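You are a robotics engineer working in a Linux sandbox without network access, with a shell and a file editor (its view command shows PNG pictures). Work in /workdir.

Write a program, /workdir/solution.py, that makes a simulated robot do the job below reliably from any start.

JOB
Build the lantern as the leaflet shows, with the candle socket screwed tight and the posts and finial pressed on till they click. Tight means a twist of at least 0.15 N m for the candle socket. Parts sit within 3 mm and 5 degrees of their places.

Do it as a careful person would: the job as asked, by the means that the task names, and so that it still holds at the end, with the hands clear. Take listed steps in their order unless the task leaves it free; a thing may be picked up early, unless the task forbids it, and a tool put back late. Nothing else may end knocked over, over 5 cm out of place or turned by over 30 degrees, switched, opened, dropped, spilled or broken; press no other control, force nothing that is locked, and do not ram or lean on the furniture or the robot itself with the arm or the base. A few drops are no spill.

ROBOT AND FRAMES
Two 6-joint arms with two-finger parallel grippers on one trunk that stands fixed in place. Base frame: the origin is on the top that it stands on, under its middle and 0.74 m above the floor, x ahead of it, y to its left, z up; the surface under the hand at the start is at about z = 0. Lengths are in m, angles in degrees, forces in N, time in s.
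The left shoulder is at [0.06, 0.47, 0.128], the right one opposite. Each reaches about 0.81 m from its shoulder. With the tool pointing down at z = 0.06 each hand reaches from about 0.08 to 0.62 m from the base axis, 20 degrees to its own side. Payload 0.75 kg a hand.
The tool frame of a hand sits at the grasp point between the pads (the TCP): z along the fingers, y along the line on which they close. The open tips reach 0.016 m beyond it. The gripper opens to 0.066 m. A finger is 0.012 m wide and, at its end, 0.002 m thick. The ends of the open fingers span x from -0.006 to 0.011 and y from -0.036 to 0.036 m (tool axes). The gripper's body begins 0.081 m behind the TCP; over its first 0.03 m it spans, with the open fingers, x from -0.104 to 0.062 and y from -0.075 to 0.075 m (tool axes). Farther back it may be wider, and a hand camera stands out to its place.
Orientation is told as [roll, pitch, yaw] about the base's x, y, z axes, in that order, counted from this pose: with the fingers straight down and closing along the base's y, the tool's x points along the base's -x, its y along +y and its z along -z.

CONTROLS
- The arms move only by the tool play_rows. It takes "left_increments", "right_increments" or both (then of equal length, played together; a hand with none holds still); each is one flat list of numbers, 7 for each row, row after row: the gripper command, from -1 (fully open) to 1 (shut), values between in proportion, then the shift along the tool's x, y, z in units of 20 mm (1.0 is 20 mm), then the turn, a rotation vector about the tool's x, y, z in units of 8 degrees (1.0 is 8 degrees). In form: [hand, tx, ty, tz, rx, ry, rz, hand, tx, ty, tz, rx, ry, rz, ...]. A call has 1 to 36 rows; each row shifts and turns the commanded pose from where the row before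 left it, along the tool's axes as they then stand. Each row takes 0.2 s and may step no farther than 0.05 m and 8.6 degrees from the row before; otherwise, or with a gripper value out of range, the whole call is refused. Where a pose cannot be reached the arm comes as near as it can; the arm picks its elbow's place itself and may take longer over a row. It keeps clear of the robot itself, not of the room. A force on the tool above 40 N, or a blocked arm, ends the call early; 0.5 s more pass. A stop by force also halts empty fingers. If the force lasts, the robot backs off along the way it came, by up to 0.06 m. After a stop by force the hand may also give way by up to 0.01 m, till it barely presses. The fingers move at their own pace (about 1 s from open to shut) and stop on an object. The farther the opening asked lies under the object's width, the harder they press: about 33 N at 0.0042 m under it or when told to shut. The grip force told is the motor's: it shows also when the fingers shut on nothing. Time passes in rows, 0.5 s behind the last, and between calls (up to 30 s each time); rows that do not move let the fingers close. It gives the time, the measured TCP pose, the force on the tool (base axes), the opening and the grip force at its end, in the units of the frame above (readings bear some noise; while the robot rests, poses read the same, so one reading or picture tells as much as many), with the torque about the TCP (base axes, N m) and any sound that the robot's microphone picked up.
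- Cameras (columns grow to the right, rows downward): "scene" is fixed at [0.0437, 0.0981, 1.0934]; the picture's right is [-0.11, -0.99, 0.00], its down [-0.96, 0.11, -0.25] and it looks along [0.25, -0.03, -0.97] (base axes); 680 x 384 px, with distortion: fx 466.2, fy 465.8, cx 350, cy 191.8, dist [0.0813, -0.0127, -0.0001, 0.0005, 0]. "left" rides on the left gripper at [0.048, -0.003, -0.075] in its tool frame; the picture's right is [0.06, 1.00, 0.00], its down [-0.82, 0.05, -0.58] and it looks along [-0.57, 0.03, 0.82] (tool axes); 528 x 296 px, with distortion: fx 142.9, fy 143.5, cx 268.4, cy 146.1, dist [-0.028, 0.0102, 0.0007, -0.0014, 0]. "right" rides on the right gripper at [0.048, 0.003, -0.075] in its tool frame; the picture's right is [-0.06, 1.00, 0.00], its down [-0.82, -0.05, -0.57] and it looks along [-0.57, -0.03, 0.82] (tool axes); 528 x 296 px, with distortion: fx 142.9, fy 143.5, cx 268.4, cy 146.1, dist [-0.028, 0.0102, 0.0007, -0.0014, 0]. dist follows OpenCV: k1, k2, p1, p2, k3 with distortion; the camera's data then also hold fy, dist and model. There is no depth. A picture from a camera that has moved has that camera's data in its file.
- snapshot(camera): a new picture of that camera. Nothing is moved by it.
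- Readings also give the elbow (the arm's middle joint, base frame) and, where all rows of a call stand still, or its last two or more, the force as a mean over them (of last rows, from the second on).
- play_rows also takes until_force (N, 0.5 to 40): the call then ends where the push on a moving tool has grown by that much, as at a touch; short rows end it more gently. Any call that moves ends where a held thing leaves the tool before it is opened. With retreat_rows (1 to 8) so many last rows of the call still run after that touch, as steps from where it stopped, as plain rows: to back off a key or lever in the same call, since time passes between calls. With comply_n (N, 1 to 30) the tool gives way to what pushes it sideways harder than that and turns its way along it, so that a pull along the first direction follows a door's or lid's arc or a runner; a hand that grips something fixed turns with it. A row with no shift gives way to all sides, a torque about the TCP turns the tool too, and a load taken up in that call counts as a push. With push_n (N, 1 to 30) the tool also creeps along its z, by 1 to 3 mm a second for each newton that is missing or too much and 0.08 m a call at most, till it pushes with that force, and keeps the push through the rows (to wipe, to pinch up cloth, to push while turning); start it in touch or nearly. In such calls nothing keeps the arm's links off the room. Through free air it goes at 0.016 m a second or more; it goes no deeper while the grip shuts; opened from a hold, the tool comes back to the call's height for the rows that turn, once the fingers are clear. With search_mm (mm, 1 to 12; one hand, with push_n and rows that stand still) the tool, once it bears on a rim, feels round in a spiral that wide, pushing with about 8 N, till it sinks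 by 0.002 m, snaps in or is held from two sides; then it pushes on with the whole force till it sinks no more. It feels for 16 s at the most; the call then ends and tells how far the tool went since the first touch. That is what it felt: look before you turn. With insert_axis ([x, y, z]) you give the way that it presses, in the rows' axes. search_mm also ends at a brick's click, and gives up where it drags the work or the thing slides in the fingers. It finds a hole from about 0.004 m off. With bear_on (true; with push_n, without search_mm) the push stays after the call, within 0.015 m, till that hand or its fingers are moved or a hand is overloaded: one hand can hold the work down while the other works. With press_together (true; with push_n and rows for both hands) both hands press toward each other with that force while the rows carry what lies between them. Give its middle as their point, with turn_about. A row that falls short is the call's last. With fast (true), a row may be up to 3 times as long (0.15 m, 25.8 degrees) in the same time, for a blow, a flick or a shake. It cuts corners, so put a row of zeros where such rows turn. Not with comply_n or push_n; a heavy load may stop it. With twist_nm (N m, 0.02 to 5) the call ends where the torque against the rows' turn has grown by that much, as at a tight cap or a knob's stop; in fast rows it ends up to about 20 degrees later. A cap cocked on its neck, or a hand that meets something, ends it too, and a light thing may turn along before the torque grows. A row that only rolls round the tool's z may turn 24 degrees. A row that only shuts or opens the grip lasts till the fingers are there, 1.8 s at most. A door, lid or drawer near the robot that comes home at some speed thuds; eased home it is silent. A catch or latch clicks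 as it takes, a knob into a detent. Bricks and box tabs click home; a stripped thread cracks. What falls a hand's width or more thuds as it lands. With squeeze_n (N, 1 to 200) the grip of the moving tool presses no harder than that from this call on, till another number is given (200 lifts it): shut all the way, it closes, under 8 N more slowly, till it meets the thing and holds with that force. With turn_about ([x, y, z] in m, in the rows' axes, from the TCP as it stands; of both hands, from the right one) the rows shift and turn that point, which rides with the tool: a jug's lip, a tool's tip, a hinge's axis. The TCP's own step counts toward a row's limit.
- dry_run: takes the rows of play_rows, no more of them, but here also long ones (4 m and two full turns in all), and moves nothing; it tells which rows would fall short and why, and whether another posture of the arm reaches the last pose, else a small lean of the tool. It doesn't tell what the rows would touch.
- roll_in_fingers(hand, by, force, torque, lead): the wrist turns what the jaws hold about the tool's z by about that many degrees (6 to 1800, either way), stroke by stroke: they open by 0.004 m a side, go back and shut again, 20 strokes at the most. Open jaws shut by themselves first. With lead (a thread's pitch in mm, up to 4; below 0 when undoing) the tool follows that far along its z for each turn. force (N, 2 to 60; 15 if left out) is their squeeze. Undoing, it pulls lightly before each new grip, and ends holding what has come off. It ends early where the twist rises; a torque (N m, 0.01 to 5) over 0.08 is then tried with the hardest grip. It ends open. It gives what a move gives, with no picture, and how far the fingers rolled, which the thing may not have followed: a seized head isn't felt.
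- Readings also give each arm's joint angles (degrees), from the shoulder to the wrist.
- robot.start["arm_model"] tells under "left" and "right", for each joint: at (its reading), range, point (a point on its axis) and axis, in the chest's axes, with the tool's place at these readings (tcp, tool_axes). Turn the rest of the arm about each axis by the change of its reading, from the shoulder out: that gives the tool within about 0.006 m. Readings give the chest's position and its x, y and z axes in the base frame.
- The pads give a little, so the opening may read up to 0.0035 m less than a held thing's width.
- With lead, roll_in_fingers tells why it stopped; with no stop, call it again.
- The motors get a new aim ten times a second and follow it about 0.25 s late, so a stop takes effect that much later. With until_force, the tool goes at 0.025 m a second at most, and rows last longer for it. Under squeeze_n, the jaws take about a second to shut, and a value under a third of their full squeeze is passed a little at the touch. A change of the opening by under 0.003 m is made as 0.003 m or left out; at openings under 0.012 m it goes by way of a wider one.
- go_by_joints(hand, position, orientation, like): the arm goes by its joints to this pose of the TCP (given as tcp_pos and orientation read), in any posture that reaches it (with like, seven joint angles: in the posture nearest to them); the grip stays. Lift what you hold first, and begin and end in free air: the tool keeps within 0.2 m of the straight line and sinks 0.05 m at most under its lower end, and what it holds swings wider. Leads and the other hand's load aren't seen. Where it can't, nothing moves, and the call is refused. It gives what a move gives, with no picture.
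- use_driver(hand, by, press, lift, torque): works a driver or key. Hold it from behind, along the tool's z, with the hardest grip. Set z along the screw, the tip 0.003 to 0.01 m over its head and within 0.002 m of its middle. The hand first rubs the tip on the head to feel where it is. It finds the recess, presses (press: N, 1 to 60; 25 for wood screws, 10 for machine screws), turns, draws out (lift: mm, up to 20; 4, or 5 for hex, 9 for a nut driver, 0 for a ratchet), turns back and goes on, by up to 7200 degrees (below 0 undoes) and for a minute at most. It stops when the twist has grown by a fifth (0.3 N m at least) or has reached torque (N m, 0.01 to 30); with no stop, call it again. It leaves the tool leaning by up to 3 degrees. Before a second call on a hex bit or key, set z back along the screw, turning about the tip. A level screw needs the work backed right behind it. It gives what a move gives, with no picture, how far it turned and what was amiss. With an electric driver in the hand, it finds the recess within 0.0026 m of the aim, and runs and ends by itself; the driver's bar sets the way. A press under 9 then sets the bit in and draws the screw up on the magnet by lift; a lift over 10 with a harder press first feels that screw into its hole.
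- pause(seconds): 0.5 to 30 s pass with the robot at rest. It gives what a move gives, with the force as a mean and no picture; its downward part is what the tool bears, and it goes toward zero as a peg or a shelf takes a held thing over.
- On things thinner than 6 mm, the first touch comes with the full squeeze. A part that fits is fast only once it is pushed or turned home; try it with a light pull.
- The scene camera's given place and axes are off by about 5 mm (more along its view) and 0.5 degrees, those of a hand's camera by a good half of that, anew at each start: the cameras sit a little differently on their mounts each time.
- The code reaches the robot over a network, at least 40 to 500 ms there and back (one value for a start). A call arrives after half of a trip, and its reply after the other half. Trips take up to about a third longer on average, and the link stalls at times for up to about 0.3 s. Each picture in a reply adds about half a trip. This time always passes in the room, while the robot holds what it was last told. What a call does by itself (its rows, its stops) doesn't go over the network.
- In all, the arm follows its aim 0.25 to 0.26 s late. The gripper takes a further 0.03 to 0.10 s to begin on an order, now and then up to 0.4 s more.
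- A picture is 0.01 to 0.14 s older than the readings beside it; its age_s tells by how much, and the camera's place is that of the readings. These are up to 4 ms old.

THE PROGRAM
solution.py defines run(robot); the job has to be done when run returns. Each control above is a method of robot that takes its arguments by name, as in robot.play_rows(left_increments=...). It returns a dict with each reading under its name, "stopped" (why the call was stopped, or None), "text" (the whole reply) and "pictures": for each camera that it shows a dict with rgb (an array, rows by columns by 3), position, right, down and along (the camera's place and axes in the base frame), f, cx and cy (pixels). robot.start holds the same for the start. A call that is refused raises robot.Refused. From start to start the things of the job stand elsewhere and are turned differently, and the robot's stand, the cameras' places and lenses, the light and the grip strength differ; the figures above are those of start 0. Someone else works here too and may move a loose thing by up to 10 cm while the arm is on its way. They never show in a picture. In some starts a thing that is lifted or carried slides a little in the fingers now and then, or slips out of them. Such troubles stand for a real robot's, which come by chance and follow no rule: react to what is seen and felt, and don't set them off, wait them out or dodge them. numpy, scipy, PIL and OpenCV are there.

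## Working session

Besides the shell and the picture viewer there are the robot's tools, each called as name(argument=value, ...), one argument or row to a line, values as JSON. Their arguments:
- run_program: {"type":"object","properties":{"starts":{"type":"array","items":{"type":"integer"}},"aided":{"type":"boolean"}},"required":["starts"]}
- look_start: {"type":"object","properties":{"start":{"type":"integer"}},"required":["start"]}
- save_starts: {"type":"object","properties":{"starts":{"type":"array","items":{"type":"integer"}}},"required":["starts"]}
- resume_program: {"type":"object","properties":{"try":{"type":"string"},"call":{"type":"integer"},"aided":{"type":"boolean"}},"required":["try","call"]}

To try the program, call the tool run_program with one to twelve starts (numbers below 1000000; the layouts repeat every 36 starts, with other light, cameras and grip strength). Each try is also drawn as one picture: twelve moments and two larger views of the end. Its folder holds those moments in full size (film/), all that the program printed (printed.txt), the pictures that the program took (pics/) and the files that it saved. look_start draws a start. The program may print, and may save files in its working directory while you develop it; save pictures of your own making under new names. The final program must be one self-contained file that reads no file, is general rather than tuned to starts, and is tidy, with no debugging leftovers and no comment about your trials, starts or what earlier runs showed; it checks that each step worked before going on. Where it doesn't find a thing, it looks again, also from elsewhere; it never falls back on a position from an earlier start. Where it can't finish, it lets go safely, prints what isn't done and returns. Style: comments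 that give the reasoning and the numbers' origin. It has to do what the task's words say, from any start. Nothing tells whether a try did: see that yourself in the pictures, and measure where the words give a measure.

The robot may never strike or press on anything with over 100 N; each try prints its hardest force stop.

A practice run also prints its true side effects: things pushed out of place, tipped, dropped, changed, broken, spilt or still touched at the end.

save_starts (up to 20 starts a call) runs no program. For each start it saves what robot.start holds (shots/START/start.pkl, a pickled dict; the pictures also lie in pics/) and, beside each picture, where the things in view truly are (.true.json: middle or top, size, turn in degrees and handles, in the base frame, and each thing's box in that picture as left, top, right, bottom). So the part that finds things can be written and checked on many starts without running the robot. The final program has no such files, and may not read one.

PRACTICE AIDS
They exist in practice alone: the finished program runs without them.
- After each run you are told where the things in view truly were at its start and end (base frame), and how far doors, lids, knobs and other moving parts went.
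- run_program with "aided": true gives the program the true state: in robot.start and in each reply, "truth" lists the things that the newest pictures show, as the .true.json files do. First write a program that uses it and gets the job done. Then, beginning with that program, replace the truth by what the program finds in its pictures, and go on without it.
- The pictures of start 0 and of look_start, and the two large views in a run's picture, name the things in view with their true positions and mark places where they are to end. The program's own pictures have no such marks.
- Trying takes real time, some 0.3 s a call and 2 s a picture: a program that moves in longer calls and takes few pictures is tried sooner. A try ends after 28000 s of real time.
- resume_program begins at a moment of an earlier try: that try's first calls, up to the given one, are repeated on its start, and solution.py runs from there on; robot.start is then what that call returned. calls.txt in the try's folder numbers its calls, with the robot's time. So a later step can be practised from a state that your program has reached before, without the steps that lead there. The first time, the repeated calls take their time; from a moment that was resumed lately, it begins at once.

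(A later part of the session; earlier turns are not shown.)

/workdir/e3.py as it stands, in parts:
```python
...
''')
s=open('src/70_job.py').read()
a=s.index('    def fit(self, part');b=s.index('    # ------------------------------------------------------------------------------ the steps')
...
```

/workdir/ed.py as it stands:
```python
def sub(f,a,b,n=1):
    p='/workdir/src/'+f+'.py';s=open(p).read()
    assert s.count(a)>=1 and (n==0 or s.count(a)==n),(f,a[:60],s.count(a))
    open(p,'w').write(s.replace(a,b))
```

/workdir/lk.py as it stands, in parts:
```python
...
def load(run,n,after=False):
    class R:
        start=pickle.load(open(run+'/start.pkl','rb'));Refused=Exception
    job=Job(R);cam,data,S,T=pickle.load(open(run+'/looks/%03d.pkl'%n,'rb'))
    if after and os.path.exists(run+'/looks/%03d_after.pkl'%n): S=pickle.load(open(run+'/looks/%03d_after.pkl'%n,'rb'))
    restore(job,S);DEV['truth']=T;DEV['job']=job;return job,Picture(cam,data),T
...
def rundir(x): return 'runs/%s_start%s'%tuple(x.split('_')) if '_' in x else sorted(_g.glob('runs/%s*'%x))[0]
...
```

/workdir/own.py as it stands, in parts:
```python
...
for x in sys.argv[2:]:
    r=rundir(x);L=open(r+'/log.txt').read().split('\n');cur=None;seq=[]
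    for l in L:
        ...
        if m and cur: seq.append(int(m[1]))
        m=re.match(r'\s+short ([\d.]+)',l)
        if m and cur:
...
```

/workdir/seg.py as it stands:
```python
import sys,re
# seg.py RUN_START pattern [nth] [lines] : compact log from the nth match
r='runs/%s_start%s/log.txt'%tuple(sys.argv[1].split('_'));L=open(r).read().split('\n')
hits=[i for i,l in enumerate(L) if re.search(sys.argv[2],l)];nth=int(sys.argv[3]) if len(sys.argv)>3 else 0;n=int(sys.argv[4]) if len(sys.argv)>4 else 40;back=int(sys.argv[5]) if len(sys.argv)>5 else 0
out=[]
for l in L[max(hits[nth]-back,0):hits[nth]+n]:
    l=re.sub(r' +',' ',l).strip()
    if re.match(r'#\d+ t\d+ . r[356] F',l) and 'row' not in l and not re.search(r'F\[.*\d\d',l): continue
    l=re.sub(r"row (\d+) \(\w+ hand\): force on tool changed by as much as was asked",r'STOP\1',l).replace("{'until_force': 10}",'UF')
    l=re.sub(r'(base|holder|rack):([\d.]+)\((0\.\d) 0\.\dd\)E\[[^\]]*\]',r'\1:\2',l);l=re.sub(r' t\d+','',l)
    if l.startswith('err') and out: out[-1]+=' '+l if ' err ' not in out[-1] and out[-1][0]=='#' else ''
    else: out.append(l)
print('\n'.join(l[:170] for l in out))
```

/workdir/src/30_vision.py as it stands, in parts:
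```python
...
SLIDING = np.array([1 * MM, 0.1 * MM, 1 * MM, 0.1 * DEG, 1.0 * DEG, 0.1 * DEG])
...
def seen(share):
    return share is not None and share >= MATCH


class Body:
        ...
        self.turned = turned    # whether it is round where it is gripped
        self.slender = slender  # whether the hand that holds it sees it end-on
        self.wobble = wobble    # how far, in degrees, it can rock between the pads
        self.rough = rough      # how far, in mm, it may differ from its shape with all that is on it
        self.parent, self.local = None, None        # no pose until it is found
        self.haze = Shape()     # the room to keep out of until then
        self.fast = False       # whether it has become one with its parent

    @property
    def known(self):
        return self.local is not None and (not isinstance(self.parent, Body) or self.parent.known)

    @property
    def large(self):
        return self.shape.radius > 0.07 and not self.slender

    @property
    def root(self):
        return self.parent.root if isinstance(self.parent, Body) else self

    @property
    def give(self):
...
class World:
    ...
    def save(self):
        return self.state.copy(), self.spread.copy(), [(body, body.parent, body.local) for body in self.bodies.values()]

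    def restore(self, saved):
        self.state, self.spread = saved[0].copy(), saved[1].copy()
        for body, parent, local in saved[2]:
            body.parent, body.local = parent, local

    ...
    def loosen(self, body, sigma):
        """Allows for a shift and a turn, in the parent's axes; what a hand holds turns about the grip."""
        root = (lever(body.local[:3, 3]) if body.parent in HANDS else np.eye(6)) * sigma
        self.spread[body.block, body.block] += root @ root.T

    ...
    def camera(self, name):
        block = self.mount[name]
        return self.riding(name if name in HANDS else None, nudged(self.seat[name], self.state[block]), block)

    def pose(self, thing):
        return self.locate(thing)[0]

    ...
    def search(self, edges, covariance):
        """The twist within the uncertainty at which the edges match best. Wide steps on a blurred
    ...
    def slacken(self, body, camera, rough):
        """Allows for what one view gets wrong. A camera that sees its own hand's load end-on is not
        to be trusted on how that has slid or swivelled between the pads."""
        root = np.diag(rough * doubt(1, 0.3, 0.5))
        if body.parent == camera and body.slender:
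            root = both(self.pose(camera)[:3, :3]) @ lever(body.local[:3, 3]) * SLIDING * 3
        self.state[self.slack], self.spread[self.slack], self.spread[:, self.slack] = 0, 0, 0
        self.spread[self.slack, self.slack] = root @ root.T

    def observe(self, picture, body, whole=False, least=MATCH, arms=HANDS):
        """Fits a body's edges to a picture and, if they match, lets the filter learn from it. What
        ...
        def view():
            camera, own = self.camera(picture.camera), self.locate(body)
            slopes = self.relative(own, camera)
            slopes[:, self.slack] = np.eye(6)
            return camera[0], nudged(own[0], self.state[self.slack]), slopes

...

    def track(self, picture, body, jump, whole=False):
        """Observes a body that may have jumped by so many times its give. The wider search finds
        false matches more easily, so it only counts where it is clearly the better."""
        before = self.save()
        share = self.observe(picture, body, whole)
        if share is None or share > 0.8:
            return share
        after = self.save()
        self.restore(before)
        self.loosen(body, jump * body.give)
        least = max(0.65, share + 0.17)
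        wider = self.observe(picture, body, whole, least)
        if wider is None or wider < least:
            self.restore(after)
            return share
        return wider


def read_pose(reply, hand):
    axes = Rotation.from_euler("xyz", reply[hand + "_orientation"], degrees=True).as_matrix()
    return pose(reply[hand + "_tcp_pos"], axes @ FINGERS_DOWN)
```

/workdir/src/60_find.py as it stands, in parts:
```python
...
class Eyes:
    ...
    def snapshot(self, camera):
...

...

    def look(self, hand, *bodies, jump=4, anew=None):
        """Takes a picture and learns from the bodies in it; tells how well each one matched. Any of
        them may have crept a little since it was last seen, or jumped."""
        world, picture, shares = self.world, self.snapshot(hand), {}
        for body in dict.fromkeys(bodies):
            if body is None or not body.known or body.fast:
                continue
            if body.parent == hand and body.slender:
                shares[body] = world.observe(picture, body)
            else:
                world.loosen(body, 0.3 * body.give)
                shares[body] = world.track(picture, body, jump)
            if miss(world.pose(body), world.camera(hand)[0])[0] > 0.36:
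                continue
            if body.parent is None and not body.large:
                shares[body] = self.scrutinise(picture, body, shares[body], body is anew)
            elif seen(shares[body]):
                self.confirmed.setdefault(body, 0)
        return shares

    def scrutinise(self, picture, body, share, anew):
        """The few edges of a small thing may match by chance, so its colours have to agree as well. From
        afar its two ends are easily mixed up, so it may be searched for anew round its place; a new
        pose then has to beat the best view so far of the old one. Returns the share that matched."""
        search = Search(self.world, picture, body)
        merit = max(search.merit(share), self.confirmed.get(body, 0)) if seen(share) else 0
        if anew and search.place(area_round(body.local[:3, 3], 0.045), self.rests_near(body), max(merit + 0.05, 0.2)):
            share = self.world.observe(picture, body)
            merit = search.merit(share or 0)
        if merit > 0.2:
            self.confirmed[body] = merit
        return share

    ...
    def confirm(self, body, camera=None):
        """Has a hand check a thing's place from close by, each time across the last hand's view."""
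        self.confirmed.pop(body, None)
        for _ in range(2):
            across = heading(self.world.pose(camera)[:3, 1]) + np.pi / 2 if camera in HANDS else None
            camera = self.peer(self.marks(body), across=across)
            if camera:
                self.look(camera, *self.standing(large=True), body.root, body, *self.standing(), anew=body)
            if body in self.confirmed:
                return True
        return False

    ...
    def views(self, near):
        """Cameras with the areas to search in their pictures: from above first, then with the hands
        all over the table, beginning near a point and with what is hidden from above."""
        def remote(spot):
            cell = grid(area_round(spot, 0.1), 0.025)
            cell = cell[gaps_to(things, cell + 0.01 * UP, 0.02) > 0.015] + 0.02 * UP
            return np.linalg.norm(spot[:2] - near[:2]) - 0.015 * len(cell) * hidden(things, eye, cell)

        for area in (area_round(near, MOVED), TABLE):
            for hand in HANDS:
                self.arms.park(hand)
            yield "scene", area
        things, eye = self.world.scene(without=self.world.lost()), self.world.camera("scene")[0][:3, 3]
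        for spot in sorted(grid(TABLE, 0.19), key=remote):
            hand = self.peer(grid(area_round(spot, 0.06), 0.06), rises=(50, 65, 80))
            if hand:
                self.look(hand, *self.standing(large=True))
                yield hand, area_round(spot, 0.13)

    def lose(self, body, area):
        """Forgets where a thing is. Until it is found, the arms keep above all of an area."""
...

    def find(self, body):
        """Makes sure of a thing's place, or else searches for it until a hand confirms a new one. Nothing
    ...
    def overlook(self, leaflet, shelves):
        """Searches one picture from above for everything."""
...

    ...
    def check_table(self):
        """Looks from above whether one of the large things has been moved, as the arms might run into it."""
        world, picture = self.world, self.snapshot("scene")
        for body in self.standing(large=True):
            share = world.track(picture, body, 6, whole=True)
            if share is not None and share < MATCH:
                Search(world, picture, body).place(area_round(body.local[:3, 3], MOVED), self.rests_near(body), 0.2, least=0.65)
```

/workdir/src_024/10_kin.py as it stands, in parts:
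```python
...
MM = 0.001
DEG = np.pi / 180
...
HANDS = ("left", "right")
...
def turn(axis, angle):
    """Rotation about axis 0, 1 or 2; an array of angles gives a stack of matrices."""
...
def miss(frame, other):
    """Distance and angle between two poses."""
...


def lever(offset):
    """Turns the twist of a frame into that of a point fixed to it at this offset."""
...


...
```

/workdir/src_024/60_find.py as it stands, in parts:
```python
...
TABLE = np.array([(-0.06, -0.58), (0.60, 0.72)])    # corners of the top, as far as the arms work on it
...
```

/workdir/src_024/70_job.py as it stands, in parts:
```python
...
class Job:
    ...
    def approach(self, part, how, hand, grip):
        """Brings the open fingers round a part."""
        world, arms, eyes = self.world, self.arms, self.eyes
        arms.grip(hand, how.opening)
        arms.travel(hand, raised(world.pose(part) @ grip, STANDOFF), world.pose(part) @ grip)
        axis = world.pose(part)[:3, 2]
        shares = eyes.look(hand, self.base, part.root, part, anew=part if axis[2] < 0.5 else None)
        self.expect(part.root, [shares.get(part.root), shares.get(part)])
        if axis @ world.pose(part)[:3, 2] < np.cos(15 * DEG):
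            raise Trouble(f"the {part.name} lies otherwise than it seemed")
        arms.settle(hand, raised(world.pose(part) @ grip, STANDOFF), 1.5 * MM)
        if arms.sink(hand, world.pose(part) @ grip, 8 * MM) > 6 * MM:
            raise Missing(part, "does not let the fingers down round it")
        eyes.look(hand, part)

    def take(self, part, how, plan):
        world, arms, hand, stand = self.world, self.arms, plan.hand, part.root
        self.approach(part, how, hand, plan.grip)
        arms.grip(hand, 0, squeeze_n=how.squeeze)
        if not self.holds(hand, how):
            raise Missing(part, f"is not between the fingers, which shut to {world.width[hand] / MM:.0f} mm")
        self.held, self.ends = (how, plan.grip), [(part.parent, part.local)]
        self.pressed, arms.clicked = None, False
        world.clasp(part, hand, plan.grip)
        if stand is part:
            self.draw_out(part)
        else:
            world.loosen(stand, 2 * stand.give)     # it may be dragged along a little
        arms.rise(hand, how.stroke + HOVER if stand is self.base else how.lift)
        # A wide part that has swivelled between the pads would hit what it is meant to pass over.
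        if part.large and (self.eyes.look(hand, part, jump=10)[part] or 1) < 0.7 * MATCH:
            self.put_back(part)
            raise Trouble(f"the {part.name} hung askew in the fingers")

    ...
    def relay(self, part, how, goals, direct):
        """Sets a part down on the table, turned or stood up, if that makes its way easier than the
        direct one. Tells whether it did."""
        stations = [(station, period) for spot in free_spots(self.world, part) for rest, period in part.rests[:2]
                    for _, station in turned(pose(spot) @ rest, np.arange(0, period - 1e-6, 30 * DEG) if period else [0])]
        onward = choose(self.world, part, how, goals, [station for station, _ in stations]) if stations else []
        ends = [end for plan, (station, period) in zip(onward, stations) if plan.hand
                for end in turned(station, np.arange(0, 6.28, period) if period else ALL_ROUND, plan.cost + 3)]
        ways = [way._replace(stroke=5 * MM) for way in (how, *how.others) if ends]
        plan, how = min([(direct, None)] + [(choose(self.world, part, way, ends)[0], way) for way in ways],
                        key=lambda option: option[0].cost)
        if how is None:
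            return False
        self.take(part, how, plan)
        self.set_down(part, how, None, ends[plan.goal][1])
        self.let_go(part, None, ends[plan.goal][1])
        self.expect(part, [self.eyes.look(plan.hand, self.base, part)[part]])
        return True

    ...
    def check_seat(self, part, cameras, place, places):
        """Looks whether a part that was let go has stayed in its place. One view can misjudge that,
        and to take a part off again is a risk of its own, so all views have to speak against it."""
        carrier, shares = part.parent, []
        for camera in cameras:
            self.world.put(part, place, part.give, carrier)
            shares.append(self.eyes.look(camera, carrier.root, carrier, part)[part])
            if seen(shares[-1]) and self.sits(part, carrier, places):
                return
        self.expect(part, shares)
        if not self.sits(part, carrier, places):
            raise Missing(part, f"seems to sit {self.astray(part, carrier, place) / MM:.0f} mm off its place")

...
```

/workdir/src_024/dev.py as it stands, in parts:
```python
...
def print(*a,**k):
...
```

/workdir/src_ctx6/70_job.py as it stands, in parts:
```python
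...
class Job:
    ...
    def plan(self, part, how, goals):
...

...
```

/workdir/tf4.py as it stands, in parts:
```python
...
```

```bash
cd /workdir; export OMP_NUM_THREADS=1 OPENBLAS_NUM_THREADS=1; cat f1.txt f2.txt; pkill -f tf4.py; cat > t4.py <<'E'
from lk import *
import faulthandler;faulthandler.dump_traceback_later(25,exit=True)
job,pic,T=load(rundir('024_58'),2);w=job.world;w.restore(job.eyes.blank);t0=time.time()
for b in job.eyes.things: job.eyes.lose(b,TABLE)
job.eyes.snapshot=lambda c:pic
job.eyes.overlook(job.leaflet,job.shelves)
E
python3 t4.py 2>&1 | head -12
```

```text
Timeout (0:00:25)!
Thread 0x00007fb4d8569780 (most recent call first):
  File "/workdir/src/20_shapes.py", line 106 in cast
  File "/workdir/src/30_vision.py", line 73 in first_hits
  File "/workdir/src/30_vision.py", line 104 in __init__
  File "__init__", line ??? in __init__
  <invalid frame>
```

```bash
cd /workdir; export OMP_NUM_THREADS=1 OPENBLAS_NUM_THREADS=1; (python3 -u tf4.py 024_58 024_15 024_3 024_54 024_11 024_56 024_57 024_60 024_52 024_53 024_55 024_7 022_5 021_14 021_2 021_23 021_9 022_0 022_1 022_10 022_26 022_28 022_4 023_12 023_13 023_6 023_8 > f1.txt 2>&1 &) ; python3 seg.py 024_7 'short (1\d|2\d)\.' 0 14 24; echo; python3 seg.py 024_7 'short 1\d\d' 0 12 24; echo; python3 seg.py 024_52 'short (1\d|2\d)\.' 1 14 24
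```

```text
look74 l holder:0.80 post2:0.83(0.2 0.1d)E[-2.7 1.9 -0.4]
#226 l r8 UF F[ 1 -1 4] w35.0 err [0.0 1.2 -0.5]mm [0.0 -0.1 0.1]d
short -0.5
look75 l post2:0.86(0.1 0.1d)E[-2.7 2.0 -0.2]
#228 l r3 {'squeeze_n': 200} F[-1 -1 3] w22.0
#229 l r5 F[ 1 1 -4] w22.0 err [0.9 1.0 0.2]mm [0.1 -0.1 0.1]d
SET post 2 on base lean 0
#231 l r20 F[ 0 -1 2] w22.0 err [0.9 3.6 -1.5]mm [0.6 -0.5 -0.0]d
#232 r r24 F[0 2 4] w66.1
look77 r base:0.66 post2:0.92(1.1 0.4d)E[-1.0 1.0 -0.3]
look78 l base:0.84 post2:0.93(0.4 0.1d)E[-0.7 0.8 -0.6]
#235 l r5 F[0 0 3] w22.0
look79 r base:0.67 post2:0.75(18.4 7.2d)E[-6.4 9.5 5.6]
look80 l base:0.79 post2:0.93(1.5 0.5d)E[-5.6 8.6 5.7]
#238 l r6 F[2 0 4] w22.0
#239 l r5 F[1 0 3] w22.0
#240 l r9 UF F[ 0 0 -1] w22.0 STOP5 err [-0.3 -0.3 20.0]mm [-0.5 -0.0 -0.2]d
#241 l r6 F[ 1 3 23] w22.0 err [2.1 -5.6 11.7]mm [-2.6 -1.3 -0.0]d
#242 l r6 F[1 1 0] w22.0
short 19.6
#243 l r3 F[ 0 0 -5] w22.0 err [0.5 -0.8 1.0]mm [0.1 -0.1 0.2]d
#244 l r5 F[ 1 -1 4] w22.0 err [0.1 0.1 1.4]mm [0.0 -0.2 -0.0]d
look81 r base:0.68 post2:0.82(4.2 1.3d)E[-4.9 6.7 2.4]
look82 l base:0.78 post2:0.95(0.9 0.6d)E[-3.9 5.4 2.7]
#247 l r5 F[ 2 -1 3] w22.0
look83 r base:0.64 post2:0.53(0.0 0.0d)E[-3.8 5.9 1.8]
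look84 l base:0.81 post2:0.95(0.8 0.1d)E[-2.9 4.8 1.7]
#250 l r5 F[1 0 4] w22.0
#251 l r5 F[1 2 1] w22.0
#252 l r5 F[ 2 -2 3] w22.0
#253 l r8 UF F[ 2 0 -1] w22.0 STOP4

#420 l r15 F[ 1 5 -6] w2.4 err [-0.6 -0.2 0.3]mm [-0.6 0.5 -0.5]d
look141 r base:0.74 red:0.91(6.5 0.8d)E[-1.2 2.2 0.5]
look142 l base:0.93 red:0.90(0.9 0.6d)E[-0.3 1.6 0.2]
#427 l r5 F[-1 -2 10] w2.4
#428 l r5 F[-2 -1 11] w2.4
look143 r base:0.73 red:0.72(1.1 0.5d)E[-1.7 3.5 0.6]
look144 l base:0.87 red:0.88(0.4 0.0d)E[-1.3 2.9 0.5]
#431 l r5 F[ 0 1 14] w2.4
#432 l r5 F[-1 2 16] w2.4
#433 l r5 F[-1 2 19] w2.4
#434 l r5 F[ 0 2 19] w2.4
#435 l r5 F[-1 3 19] w2.4
#436 l r29 UF F[-1 6 -1] w2.4 STOP6 err [-2.1 3.7 116.7]mm [0.5 0.5 0.1]d
#437 l r4 F[-3 3 13] w2.4 err [-2.5 -0.8 9.1]mm [-0.6 0.2 -0.2]d
short 113.8
look145 r base:0.75(1.2 0.9d)E[-0.8 4.1 -0.3] red:0.90(36.7 18.0d)E[-0.3 0.5 0.2]
look146 l base:0.91 red:0.77(1.3 0.3d)E[1.1 1.5 0.0]
#445 l r7 F[ 0 -4 2] w2.4

short 1.6
look65 l post2:0.78(0.1 0.3d)E[1.0 1.8 -0.3]
#195 l r3 {'squeeze_n': 200} F[ 1 -2 2] w22.2
#196 l r5 F[ 0 0 -5] w22.2 err [-0.7 0.0 0.6]mm [0.1 0.1 -0.1]d
SET post 2 on base lean 0
#198 r r22 F[ 0 3 -4] w66.0
#199 l r23 F[-2 10 -3] w22.2 err [-2.4 2.8 -1.5]mm [1.3 -0.2 -0.3]d
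#200 r r35 F[1 0 3] w66.0
look67 r base:0.89 post2:0.80(1.0 1.0d)E[0.3 0.8 0.4]
look68 l base:0.91 post2:0.96(1.4 0.5d)E[-0.5 0.4 0.1]
#203 l r5 F[ 0 -2 4] w22.2
#204 l r5 F[-1 5 -1] w22.2
#205 l r5 F[-1 4 1] w22.2
look69 r base:0.88 post2:0.87(0.1 0.0d)E[-0.1 0.9 0.1]
look70 l base:0.89 post2:0.90(0.5 0.2d)E[-0.5 1.3 -0.2]
#208 l r5 F[ 0 -1 3] w22.2
#209 l r5 F[-2 6 -1] w22.2
#210 l r8 UF F[ 1 -2 1] w22.1 STOP4 err [1.0 -1.4 16.3]mm [-0.3 -0.1 0.2]d
#211 l r6 F[ 2 -4 18] w22.1 err [1.9 -3.3 11.8]mm [-2.3 -0.7 0.3]d
#212 l r6 F[ 1 -5 3] w22.1
short 16.1
#213 l r4 F[-1 2 -5] w22.1 err [0.0 1.0 -2.1]mm [-0.5 -0.1 0.2]d
#214 l r7 F[ 0 -4 2] w22.1 err [-1.3 0.5 -2.6]mm [-0.4 -0.2 0.3]d
look71 r base:0.87(1.0 0.4d)E[5.7 -3.4 -0.2] post2:0.83(7.6 3.9d)E[1.4 1.8 -0.1]
look72 l base:0.88 post2:0.95(0.9 0.2d)E[0.3 1.4 0.4]
#217 l r6 F[ 0 -2 4] w22.1
look73 r base:0.89 post2:0.83(0.2 0.3d)E[1.0 1.2 0.6]
look74 l base:0.85 post2:0.97(0.2 0.1d)E[0.3 1.4 0.5]
#220 l r5 F[-1 -2 4] w22.1
#221 l r9 UF F[ 0 -5 11] w22.1 err [1.3 -0.4 3.4]mm [-0.2 0.1 0.0]d
#222 l r4 F[ 2 -6 11] w22.1
```

```bash
cd /workdir; export OMP_NUM_THREADS=1 OPENBLAS_NUM_THREADS=1; python3 - <<'E'
import re
t=open('runs/024_start7/texts.txt').read()
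for n in(423,427,428,431,432,433,434,435,436,437):
    s=t[t.index('#%d '%n):][:2500]
    print(n,*[re.search(k+r':? *(\[[^\]]*\])',s)[1] for k in('left_tcp_pos','left_orientation','left_joint angles','left_contact_force')])
E
python3 seg.py 024_7 'TAKE red' 0 16 0 | cut -c1-150;  python3 lk.py 024_7 141,143,144,145 base,red 200
```

```text
TAKE red pane left lean 30 cost 0.8
#393 l r3 F[-2 -1 -4] w18.5
#394 r r22 F[5 1 5] w66.1
#395 l r15 F[0 1 1] w18.5 err [2.4 -4.5 -5.8]mm [0.4 -0.2 -0.1]d
look132 l rack:0.69 red:0.74(0.6 0.2d)E[3.8 0.7 0.4]
#397 l r5 F[ 2 -2 3] w18.5
#398 l r5 F[-1 2 0] w18.5
#399 l r5 F[-4 12 -4] w18.5
#400 l r5 F[ 0 -3 3] w18.5
#401 l r5 F[-1 1 2] w18.5
#402 l r8 UF F[ 1 -1 3] w18.5 err [1.2 0.9 2.3]mm [0.1 -0.1 0.2]d
short 2.3
look133 l red:0.74(0.4 0.6d)E[3.9 0.8 0.4]
#404 l r3 {'squeeze_n': 200} F[ 0 -1 5] w2.4Traceback (most recent call last):
  File "<stdin>", line 4, in <module>
ValueError: substring not found
```

```bash
cd /workdir; export OMP_NUM_THREADS=1 OPENBLAS_NUM_THREADS=1; cat > jt.py <<'E'
import re,sys
# jt.py RUN_START hand n0 n1 : readings of calls
t=open('runs/%s_start%s/texts.txt'%tuple(sys.argv[1].split('_'))).read();h=sys.argv[2]
for n in range(int(sys.argv[3]),int(sys.argv[4])+1):
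    i=t.find('#%d '%n)
    if i<0: continue
    s=t[i:][:2500]
    print(n,*[re.search(h+'_'+k+r':? *(\[[^\]]*\])',s)[1].replace(', ',' ') for k in('tcp_pos','orientation','joint angles','contact_force')])
E
python3 jt.py 024_7 left 420 437;  python3 seg.py 024_7 'TAKE red' 0 36 0 | tail -14 | cut -c1-150
```

```text
420 [0.0655 0.1467 0.3314] [-2.6 -33.5 -62.2] [99.7 -23.8 0.0 100.1 -18.1 75.3 36.8] [1.0 4.8 -5.9]
421 [0.0668 0.142 0.3364] [-3.6 -35.5 -61.8] [99.5 -24.1 0.0 100.0 -18.5 73.4 36.9] [-2.7 -5.4 4.7]
422 [0.071 0.1411 0.325] [-2.5 -34.8 -62.1] [98.8 -23.8 0.0 101.8 -18.8 72.4 36.9] [0.1 1.2 1.4]
425 [0.07 0.1453 0.3114] [-2.5 -35.4 -62.9] [99.0 -25.5 0.0 106.0 -19.0 69.4 37.2] [-1.1 -4.9 7.1]
426 [0.0687 0.1455 0.3111] [-2.5 -35.3 -62.8] [99.4 -25.4 0.0 105.9 -19.1 69.6 37.6] [1.3 -4.7 8.3]
427 [0.0674 0.1463 0.3106] [-2.4 -35.3 -63.1] [99.7 -25.5 0.0 106.1 -19.3 69.7 37.8] [-1.4 -1.7 9.9]
428 [0.0666 0.1461 0.3101] [-2.7 -34.9 -63.0] [99.7 -25.4 0.0 106.0 -18.9 69.8 37.6] [-1.7 -0.7 11.0]
431 [0.0664 0.1472 0.3092] [-3.0 -34.6 -62.9] [99.4 -25.5 0.0 106.1 -18.4 69.9 37.4] [-0.1 1.1 13.8]
432 [0.0645 0.1473 0.3084] [-2.7 -35.0 -63.2] [100.1 -25.7 0.0 106.5 -19.1 69.6 38.0] [-1.3 1.5 15.5]
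433 [0.0656 0.146 0.3083] [-2.8 -34.6 -63.2] [99.6 -25.3 0.0 106.1 -18.4 69.7 37.3] [-0.9 1.6 19.3]
434 [0.0656 0.1456 0.3079] [-2.7 -34.2 -62.8] [99.7 -24.9 0.0 105.7 -18.5 70.2 37.8] [-0.2 1.5 19.1]
435 [0.0651 0.1464 0.3073] [-2.7 -34.4 -63.3] [99.7 -25.3 0.0 106.2 -18.4 69.8 37.3] [-1.1 3.3 18.8]
436 [0.0636 0.1494 0.2851] [-2.7 -33.4 -63.0] [99.8 -25.8 0.0 110.5 -18.4 67.2 38.8] [-0.7 6.5 -0.8]
437 [0.063 0.1449 0.2824] [-3.0 -34.5 -63.2] [100.0 -25.7 0.0 111.3 -19.1 65.2 39.3] [-2.8 3.2 12.9]
short 2.3
look133 l red:0.74(0.4 0.6d)E[3.9 0.8 0.4]
#404 l r3 {'squeeze_n': 200} F[ 0 -1 5] w2.4 err [0.3 -0.1 1.1]mm [0.0 -0.1 -0.1]d
SET red pane on base lean 30
#407 l r16 F[ 0 -6 4] w2.4 err [0.2 -0.6 1.9]mm [-0.4 -0.2 -0.1]d
#410 r r18 F[ 0 -8 -3] w66.1
look135 r base:0.75 red:0.94(0.6 0.1d)E[-0.1 -0.6 0.5]
look136 l base:0.89 red:0.75(0.7 0.2d)E[0.2 -1.6 0.9]
look137 r base:0.75 red:0.65(0.3 0.1d)E[-0.6 -0.8 -0.3]
look138 l base:0.81 red:0.53(0.1 0.0d)E[-0.2 -1.6 -0.3]
#417 l r29 UF F[0 0 1] w2.4 STOP29 err [-0.4 -1.2 2.7]mm [-0.5 0.3 -0.1]d
short 2.7
look139 r base:0.70 red:0.82(11.6 2.6d)E[-4.1 7.1 1.8]
look140 l base:0.80 red:0.57(1.5 0.2d)E[-3.5 8.0 1.1]
```

View /workdir/v/a.png

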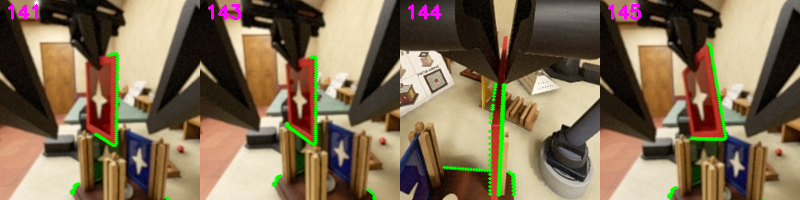

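```bash
cd /workdir; export OMP_NUM_THREADS=1 OPENBLAS_NUM_THREADS=1; cat f1.txt; python3 - <<'E'
from ed import sub
import re
s=open('src/30_vision.py').read()
a=s.index('    def track(');b=s.index('def read_pose')
s=s[:a]+'''    def track(self, pictures, body, whole=False):
        """Observes a body that may have jumped; what is held may also have slid or swivelled a long way.
        A wider search finds false matches more easily, so it only counts where it is clearly the
        better in all the pictures together. Returns the best share among them."""
        before = self.save()
        views = [(picture, self.observe(picture, body, whole)) for picture in pictures]
        pictures, shares = ([view[k] for view in views if view[1] is not None] for k in (0, 1))
        best, bar, leaps = self.save(), sum(shares) + 0.17, [(4, 0, 0.8)]
        if body.parent in HANDS:
            leaps += [(9, 0, 0.8)] + [(4, side * angle, 0.6) for angle in (10, 19, 28, 37) for side in (1, -1)]
        for (jump, swivel, good), order in itertools.product(leaps, [pictures, pictures[::-1]][:len(pictures)]):
            if min(shares) < good:
                self.restore(before)
                body.local = pose(axes=turn(1, swivel * DEG)) @ body.local
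                self.loosen(body, jump * body.give)
                wider = [self.observe(picture, body, whole) or 0 for picture in order]
                if sum(wider) > bar and max(wider) > 0.65:
                    best, bar, shares = self.save(), sum(wider), wider
        self.restore(best)
        return max(shares, default=None)


'''+s[b:]
open('src/30_vision.py','w').write(s)
sub('30_vision','''        """Allows for what one view gets wrong. A camera that sees its own hand's load end-on is not
        to be trusted on how that has slid or swivelled between the pads."""''','''        """Allows for what one view gets wrong. A camera that sees its own hand's load end-on errs by
        most of a millimetre on how that has slid, and by half a degree on how it has swivelled."""''')
sub('30_vision','''lever(body.local[:3, 3]) * SLIDING * 3''','''lever(body.local[:3, 3]) * SLIDING * np.repeat((0.8, 0.4), 3)''')
sub('30_vision','''    @property
    def root(self):''','''    @property
    def flat(self):
        return self.slender and np.ptp(self.shape.corners, axis=0).min() < 5 * MM

    @property
    def root(self):''')
s=open('src/60_find.py').read()
a=s.index('    def look(');b=s.index('    def scrutinise(')
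s=s[:a]+'''    def look(self, hands, *bodies, anew=None):
        """Takes pictures and learns from the bodies in them; tells how well each one matched. Any of
        them may have crept a little since it was last seen. A hand sees its own pane edge-on, to no use."""
        world, pictures, shares = self.world, [self.snapshot(hand) for hand in hands], {}
        for body in dict.fromkeys(bodies):
            if body is None or not body.known or body.fast:
                continue
            world.loosen(body, 0.3 * body.give)
            shares[body] = world.track([each for each in pictures if not (body.flat and body.parent == each.camera)], body)
            if miss(world.pose(body), world.camera(hands[0])[0])[0] > 0.36:
                continue
            if body.parent is None and not body.large:
                shares[body] = self.scrutinise(pictures[0], body, shares[body], body is anew)
            elif seen(shares[body]):
                self.confirmed.setdefault(body, 0)
        return shares

'''+s[b:]
s=s.replace('self.look(camera, ','self.look([camera], ').replace('self.look(hand, ','self.look([hand], ').replace('world.track(picture, body, 6, whole=True)','world.track([picture], body, whole=True)')
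open('src/60_find.py','w').write(s)
s=open('src/70_job.py').read()
s=s.replace('eyes.look(hand, ','eyes.look([hand], ').replace('eyes.look(plan.hand, ','eyes.look([plan.hand], ').replace('eyes.look(camera, carrier.root','eyes.look([camera], carrier.root').replace('part, jump=10)[part]','part)[part]')
open('src/70_job.py','w').write(s)
E
cat > jtest.py <<'E'
from lk import *
import re
rng=np.random.default_rng(1)
def cases(x,kinds):
    r=rundir(x);cur=None
    for l in open(r+'/log.txt'):
        m=re.match(r'SET (.*) on (base|socket|frame|roof) ',l)
        if m: cur=m[1].replace(' pane','').replace(' ','');seq=[];kind='pane' if 'pane' in m[1] else m[1].split()[0]
        m=re.match(r'\s+look(\d+) (\w)(.*)',l)
        if m and cur: seq.append(int(m[1]));last=m[3]
        m=re.match(r'\s+short ([\d.]+)',l)
        if m and cur:
            if float(m[1])<5 and len(seq)==4 and kind in kinds: yield r,cur,seq
            cur=None
tot=collections.defaultdict(list)
for x in sys.argv[2:]:
  for r,cur,seq in cases(x,sys.argv[1].split(',')):
    j2,_,_=load(r,seq[3],True);ref=body(j2.world,cur).local;out='%s %-6s'%(x,cur)
    for mode,n in(('null',0),('null',2),('slide',0),('slide',0),('swiv',0)):
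        job,p1,T=load(r,seq[n]);_,p2,_=load(r,seq[n+1]);w=job.world;b=body(w,cur)
        a=rng.uniform(0,6.28);d=np.eye(4)
        if mode=='slide': d=pose(rng.uniform(5,12)*MM*np.array([np.cos(a),0,np.sin(a)]),turn(1,rng.normal()*2*DEG))
        if mode=='swiv': d=pose(rng.normal(size=3)*(2*MM,0,2*MM),turn(1,rng.choice([-1,1])*rng.uniform(4,30 if b.flat else 12)*DEG))
        b.local=d@ref;w.loosen(b,b.give);P={p.camera:p for p in(p1,p2)};job.eyes.snapshot=lambda c:P[c];t=time.time()
        sh=job.eyes.look([p1.camera,p2.camera],job.base,b)[b]
        e=np.linalg.norm((b.local-ref)[:3,3])/MM;tot[mode].append(e);out+=' | %s %.2f %4.1f%s'%(mode,sh or 0,e,'*' if e>2.5 else ' ');tot['t'].append(time.time()-t)
    if '*' in out: print(out)
print({k:(len(v),int((np.array(v)>2.5).sum()),round(float(np.median(v)),1)) for k,v in tot.items()})
E
time python3 -u jtest.py post 024_53 024_55 024_60 024_11 024_7 024_52 023_8
```

```text
024_58 bas:10/0.63 rac:? hol:? fra:16/0.73 roo:12/0.79 fin:12/0.60 soc:12/0.73 dis:14/0.69 can:11/0.95 51s
024_60 post4  | null 0.83  1.0  | null 0.87  0.4  | slide 0.86  1.6  | slide 0.89  3.1* | swiv 0.86  0.7 
024_60 post3  | null 0.91  0.7  | null 0.95  0.8  | slide 0.94  0.9  | slide 0.93  1.7  | swiv 0.92  3.2*
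024_11 post2  | null 0.95  2.2  | null 0.89  2.4  | slide 0.95  2.4  | slide 0.89  3.1* | swiv 0.95  1.7 
024_11 post1  | null 0.97  0.9  | null 0.94  0.5  | slide 0.97  0.8  | slide 0.97  3.0* | swiv 0.97  0.7 
024_11 post1  | null 0.96  1.0  | null 0.96  1.1  | slide 0.96  0.8  | slide 0.97  5.8* | swiv 0.96  0.6 
024_7 post4  | null 0.87  0.4  | null 0.95  0.7  | slide 0.93  0.6  | slide 0.95  0.4  | swiv 0.95  4.7*
024_7 post3  | null 0.92  0.5  | null 0.91  0.9  | slide 0.92  1.5  | slide 0.76 10.0* | swiv 0.92  0.3 
{'null': (46, 0, 0.6), 't': (115, 9, 1.2), 'slide': (46, 5, 0.8), 'swiv': (23, 2, 0.7)}
real	3m25.099s
user	3m20.179s
sys	0m3.830s
```

```bash
cd /workdir; cat f1.txt | cut -c1-220; ps aux | grep -E "tf4|jtest" | head; wc -l src/*.py
```

```text
024_58 bas:10/0.63 rac:? hol:? fra:16/0.73 roo:12/0.79 fin:12/0.60 soc:12/0.73 dis:14/0.69 can:11/0.95 51s
024_15 bas:2/0.74 rac:? hol:? fra:4/0.84 roo:3/0.78 fin:2/0.55 soc:3/0.70 dis:2/0.86 can:3/0.66 44s
024_3 bas:7/0.68 rac:? hol:? fra:7/0.78 roo:7/0.73 fin:7/0.61 soc:9/0.59 dis:6/0.75 can:9/0.73 58s
024_54 bas:5/0.62 rac:? hol:? fra:6/0.69 roo:5/0.83 fin:5/0.55 soc:4/0.32 dis:4/0.67 can:5/0.91 39s
024_11 bas:1/0.68 rac:? hol:? fra:3/0.78 roo:2/0.76 fin:0/0.61 soc:2/0.68 dis:1/0.76 can:3/0.85 63s
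024_56 bas:3/0.75 rac:? hol:4/0.59 fra:7/0.79 roo:7/0.85 fin:5/0.61 soc:2/0.66 dis:4/0.83 can:5/0.72 68s
agent     9793  0.0  0.0   4320  2636 ?        S    01:35   0:00 grep -E tf4|jtest
   197 src/10_kin.py
   307 src/20_shapes.py
   531 src/30_vision.py
   333 src/40_motion.py
   193 src/50_plan.py
   299 src/60_find.py
   453 src/70_job.py
   138 src/dev.py
   109 src/exp.py
    19 src/hyst.py
    26 src/probe.py
    18 src/wide.py
  2623 total
```

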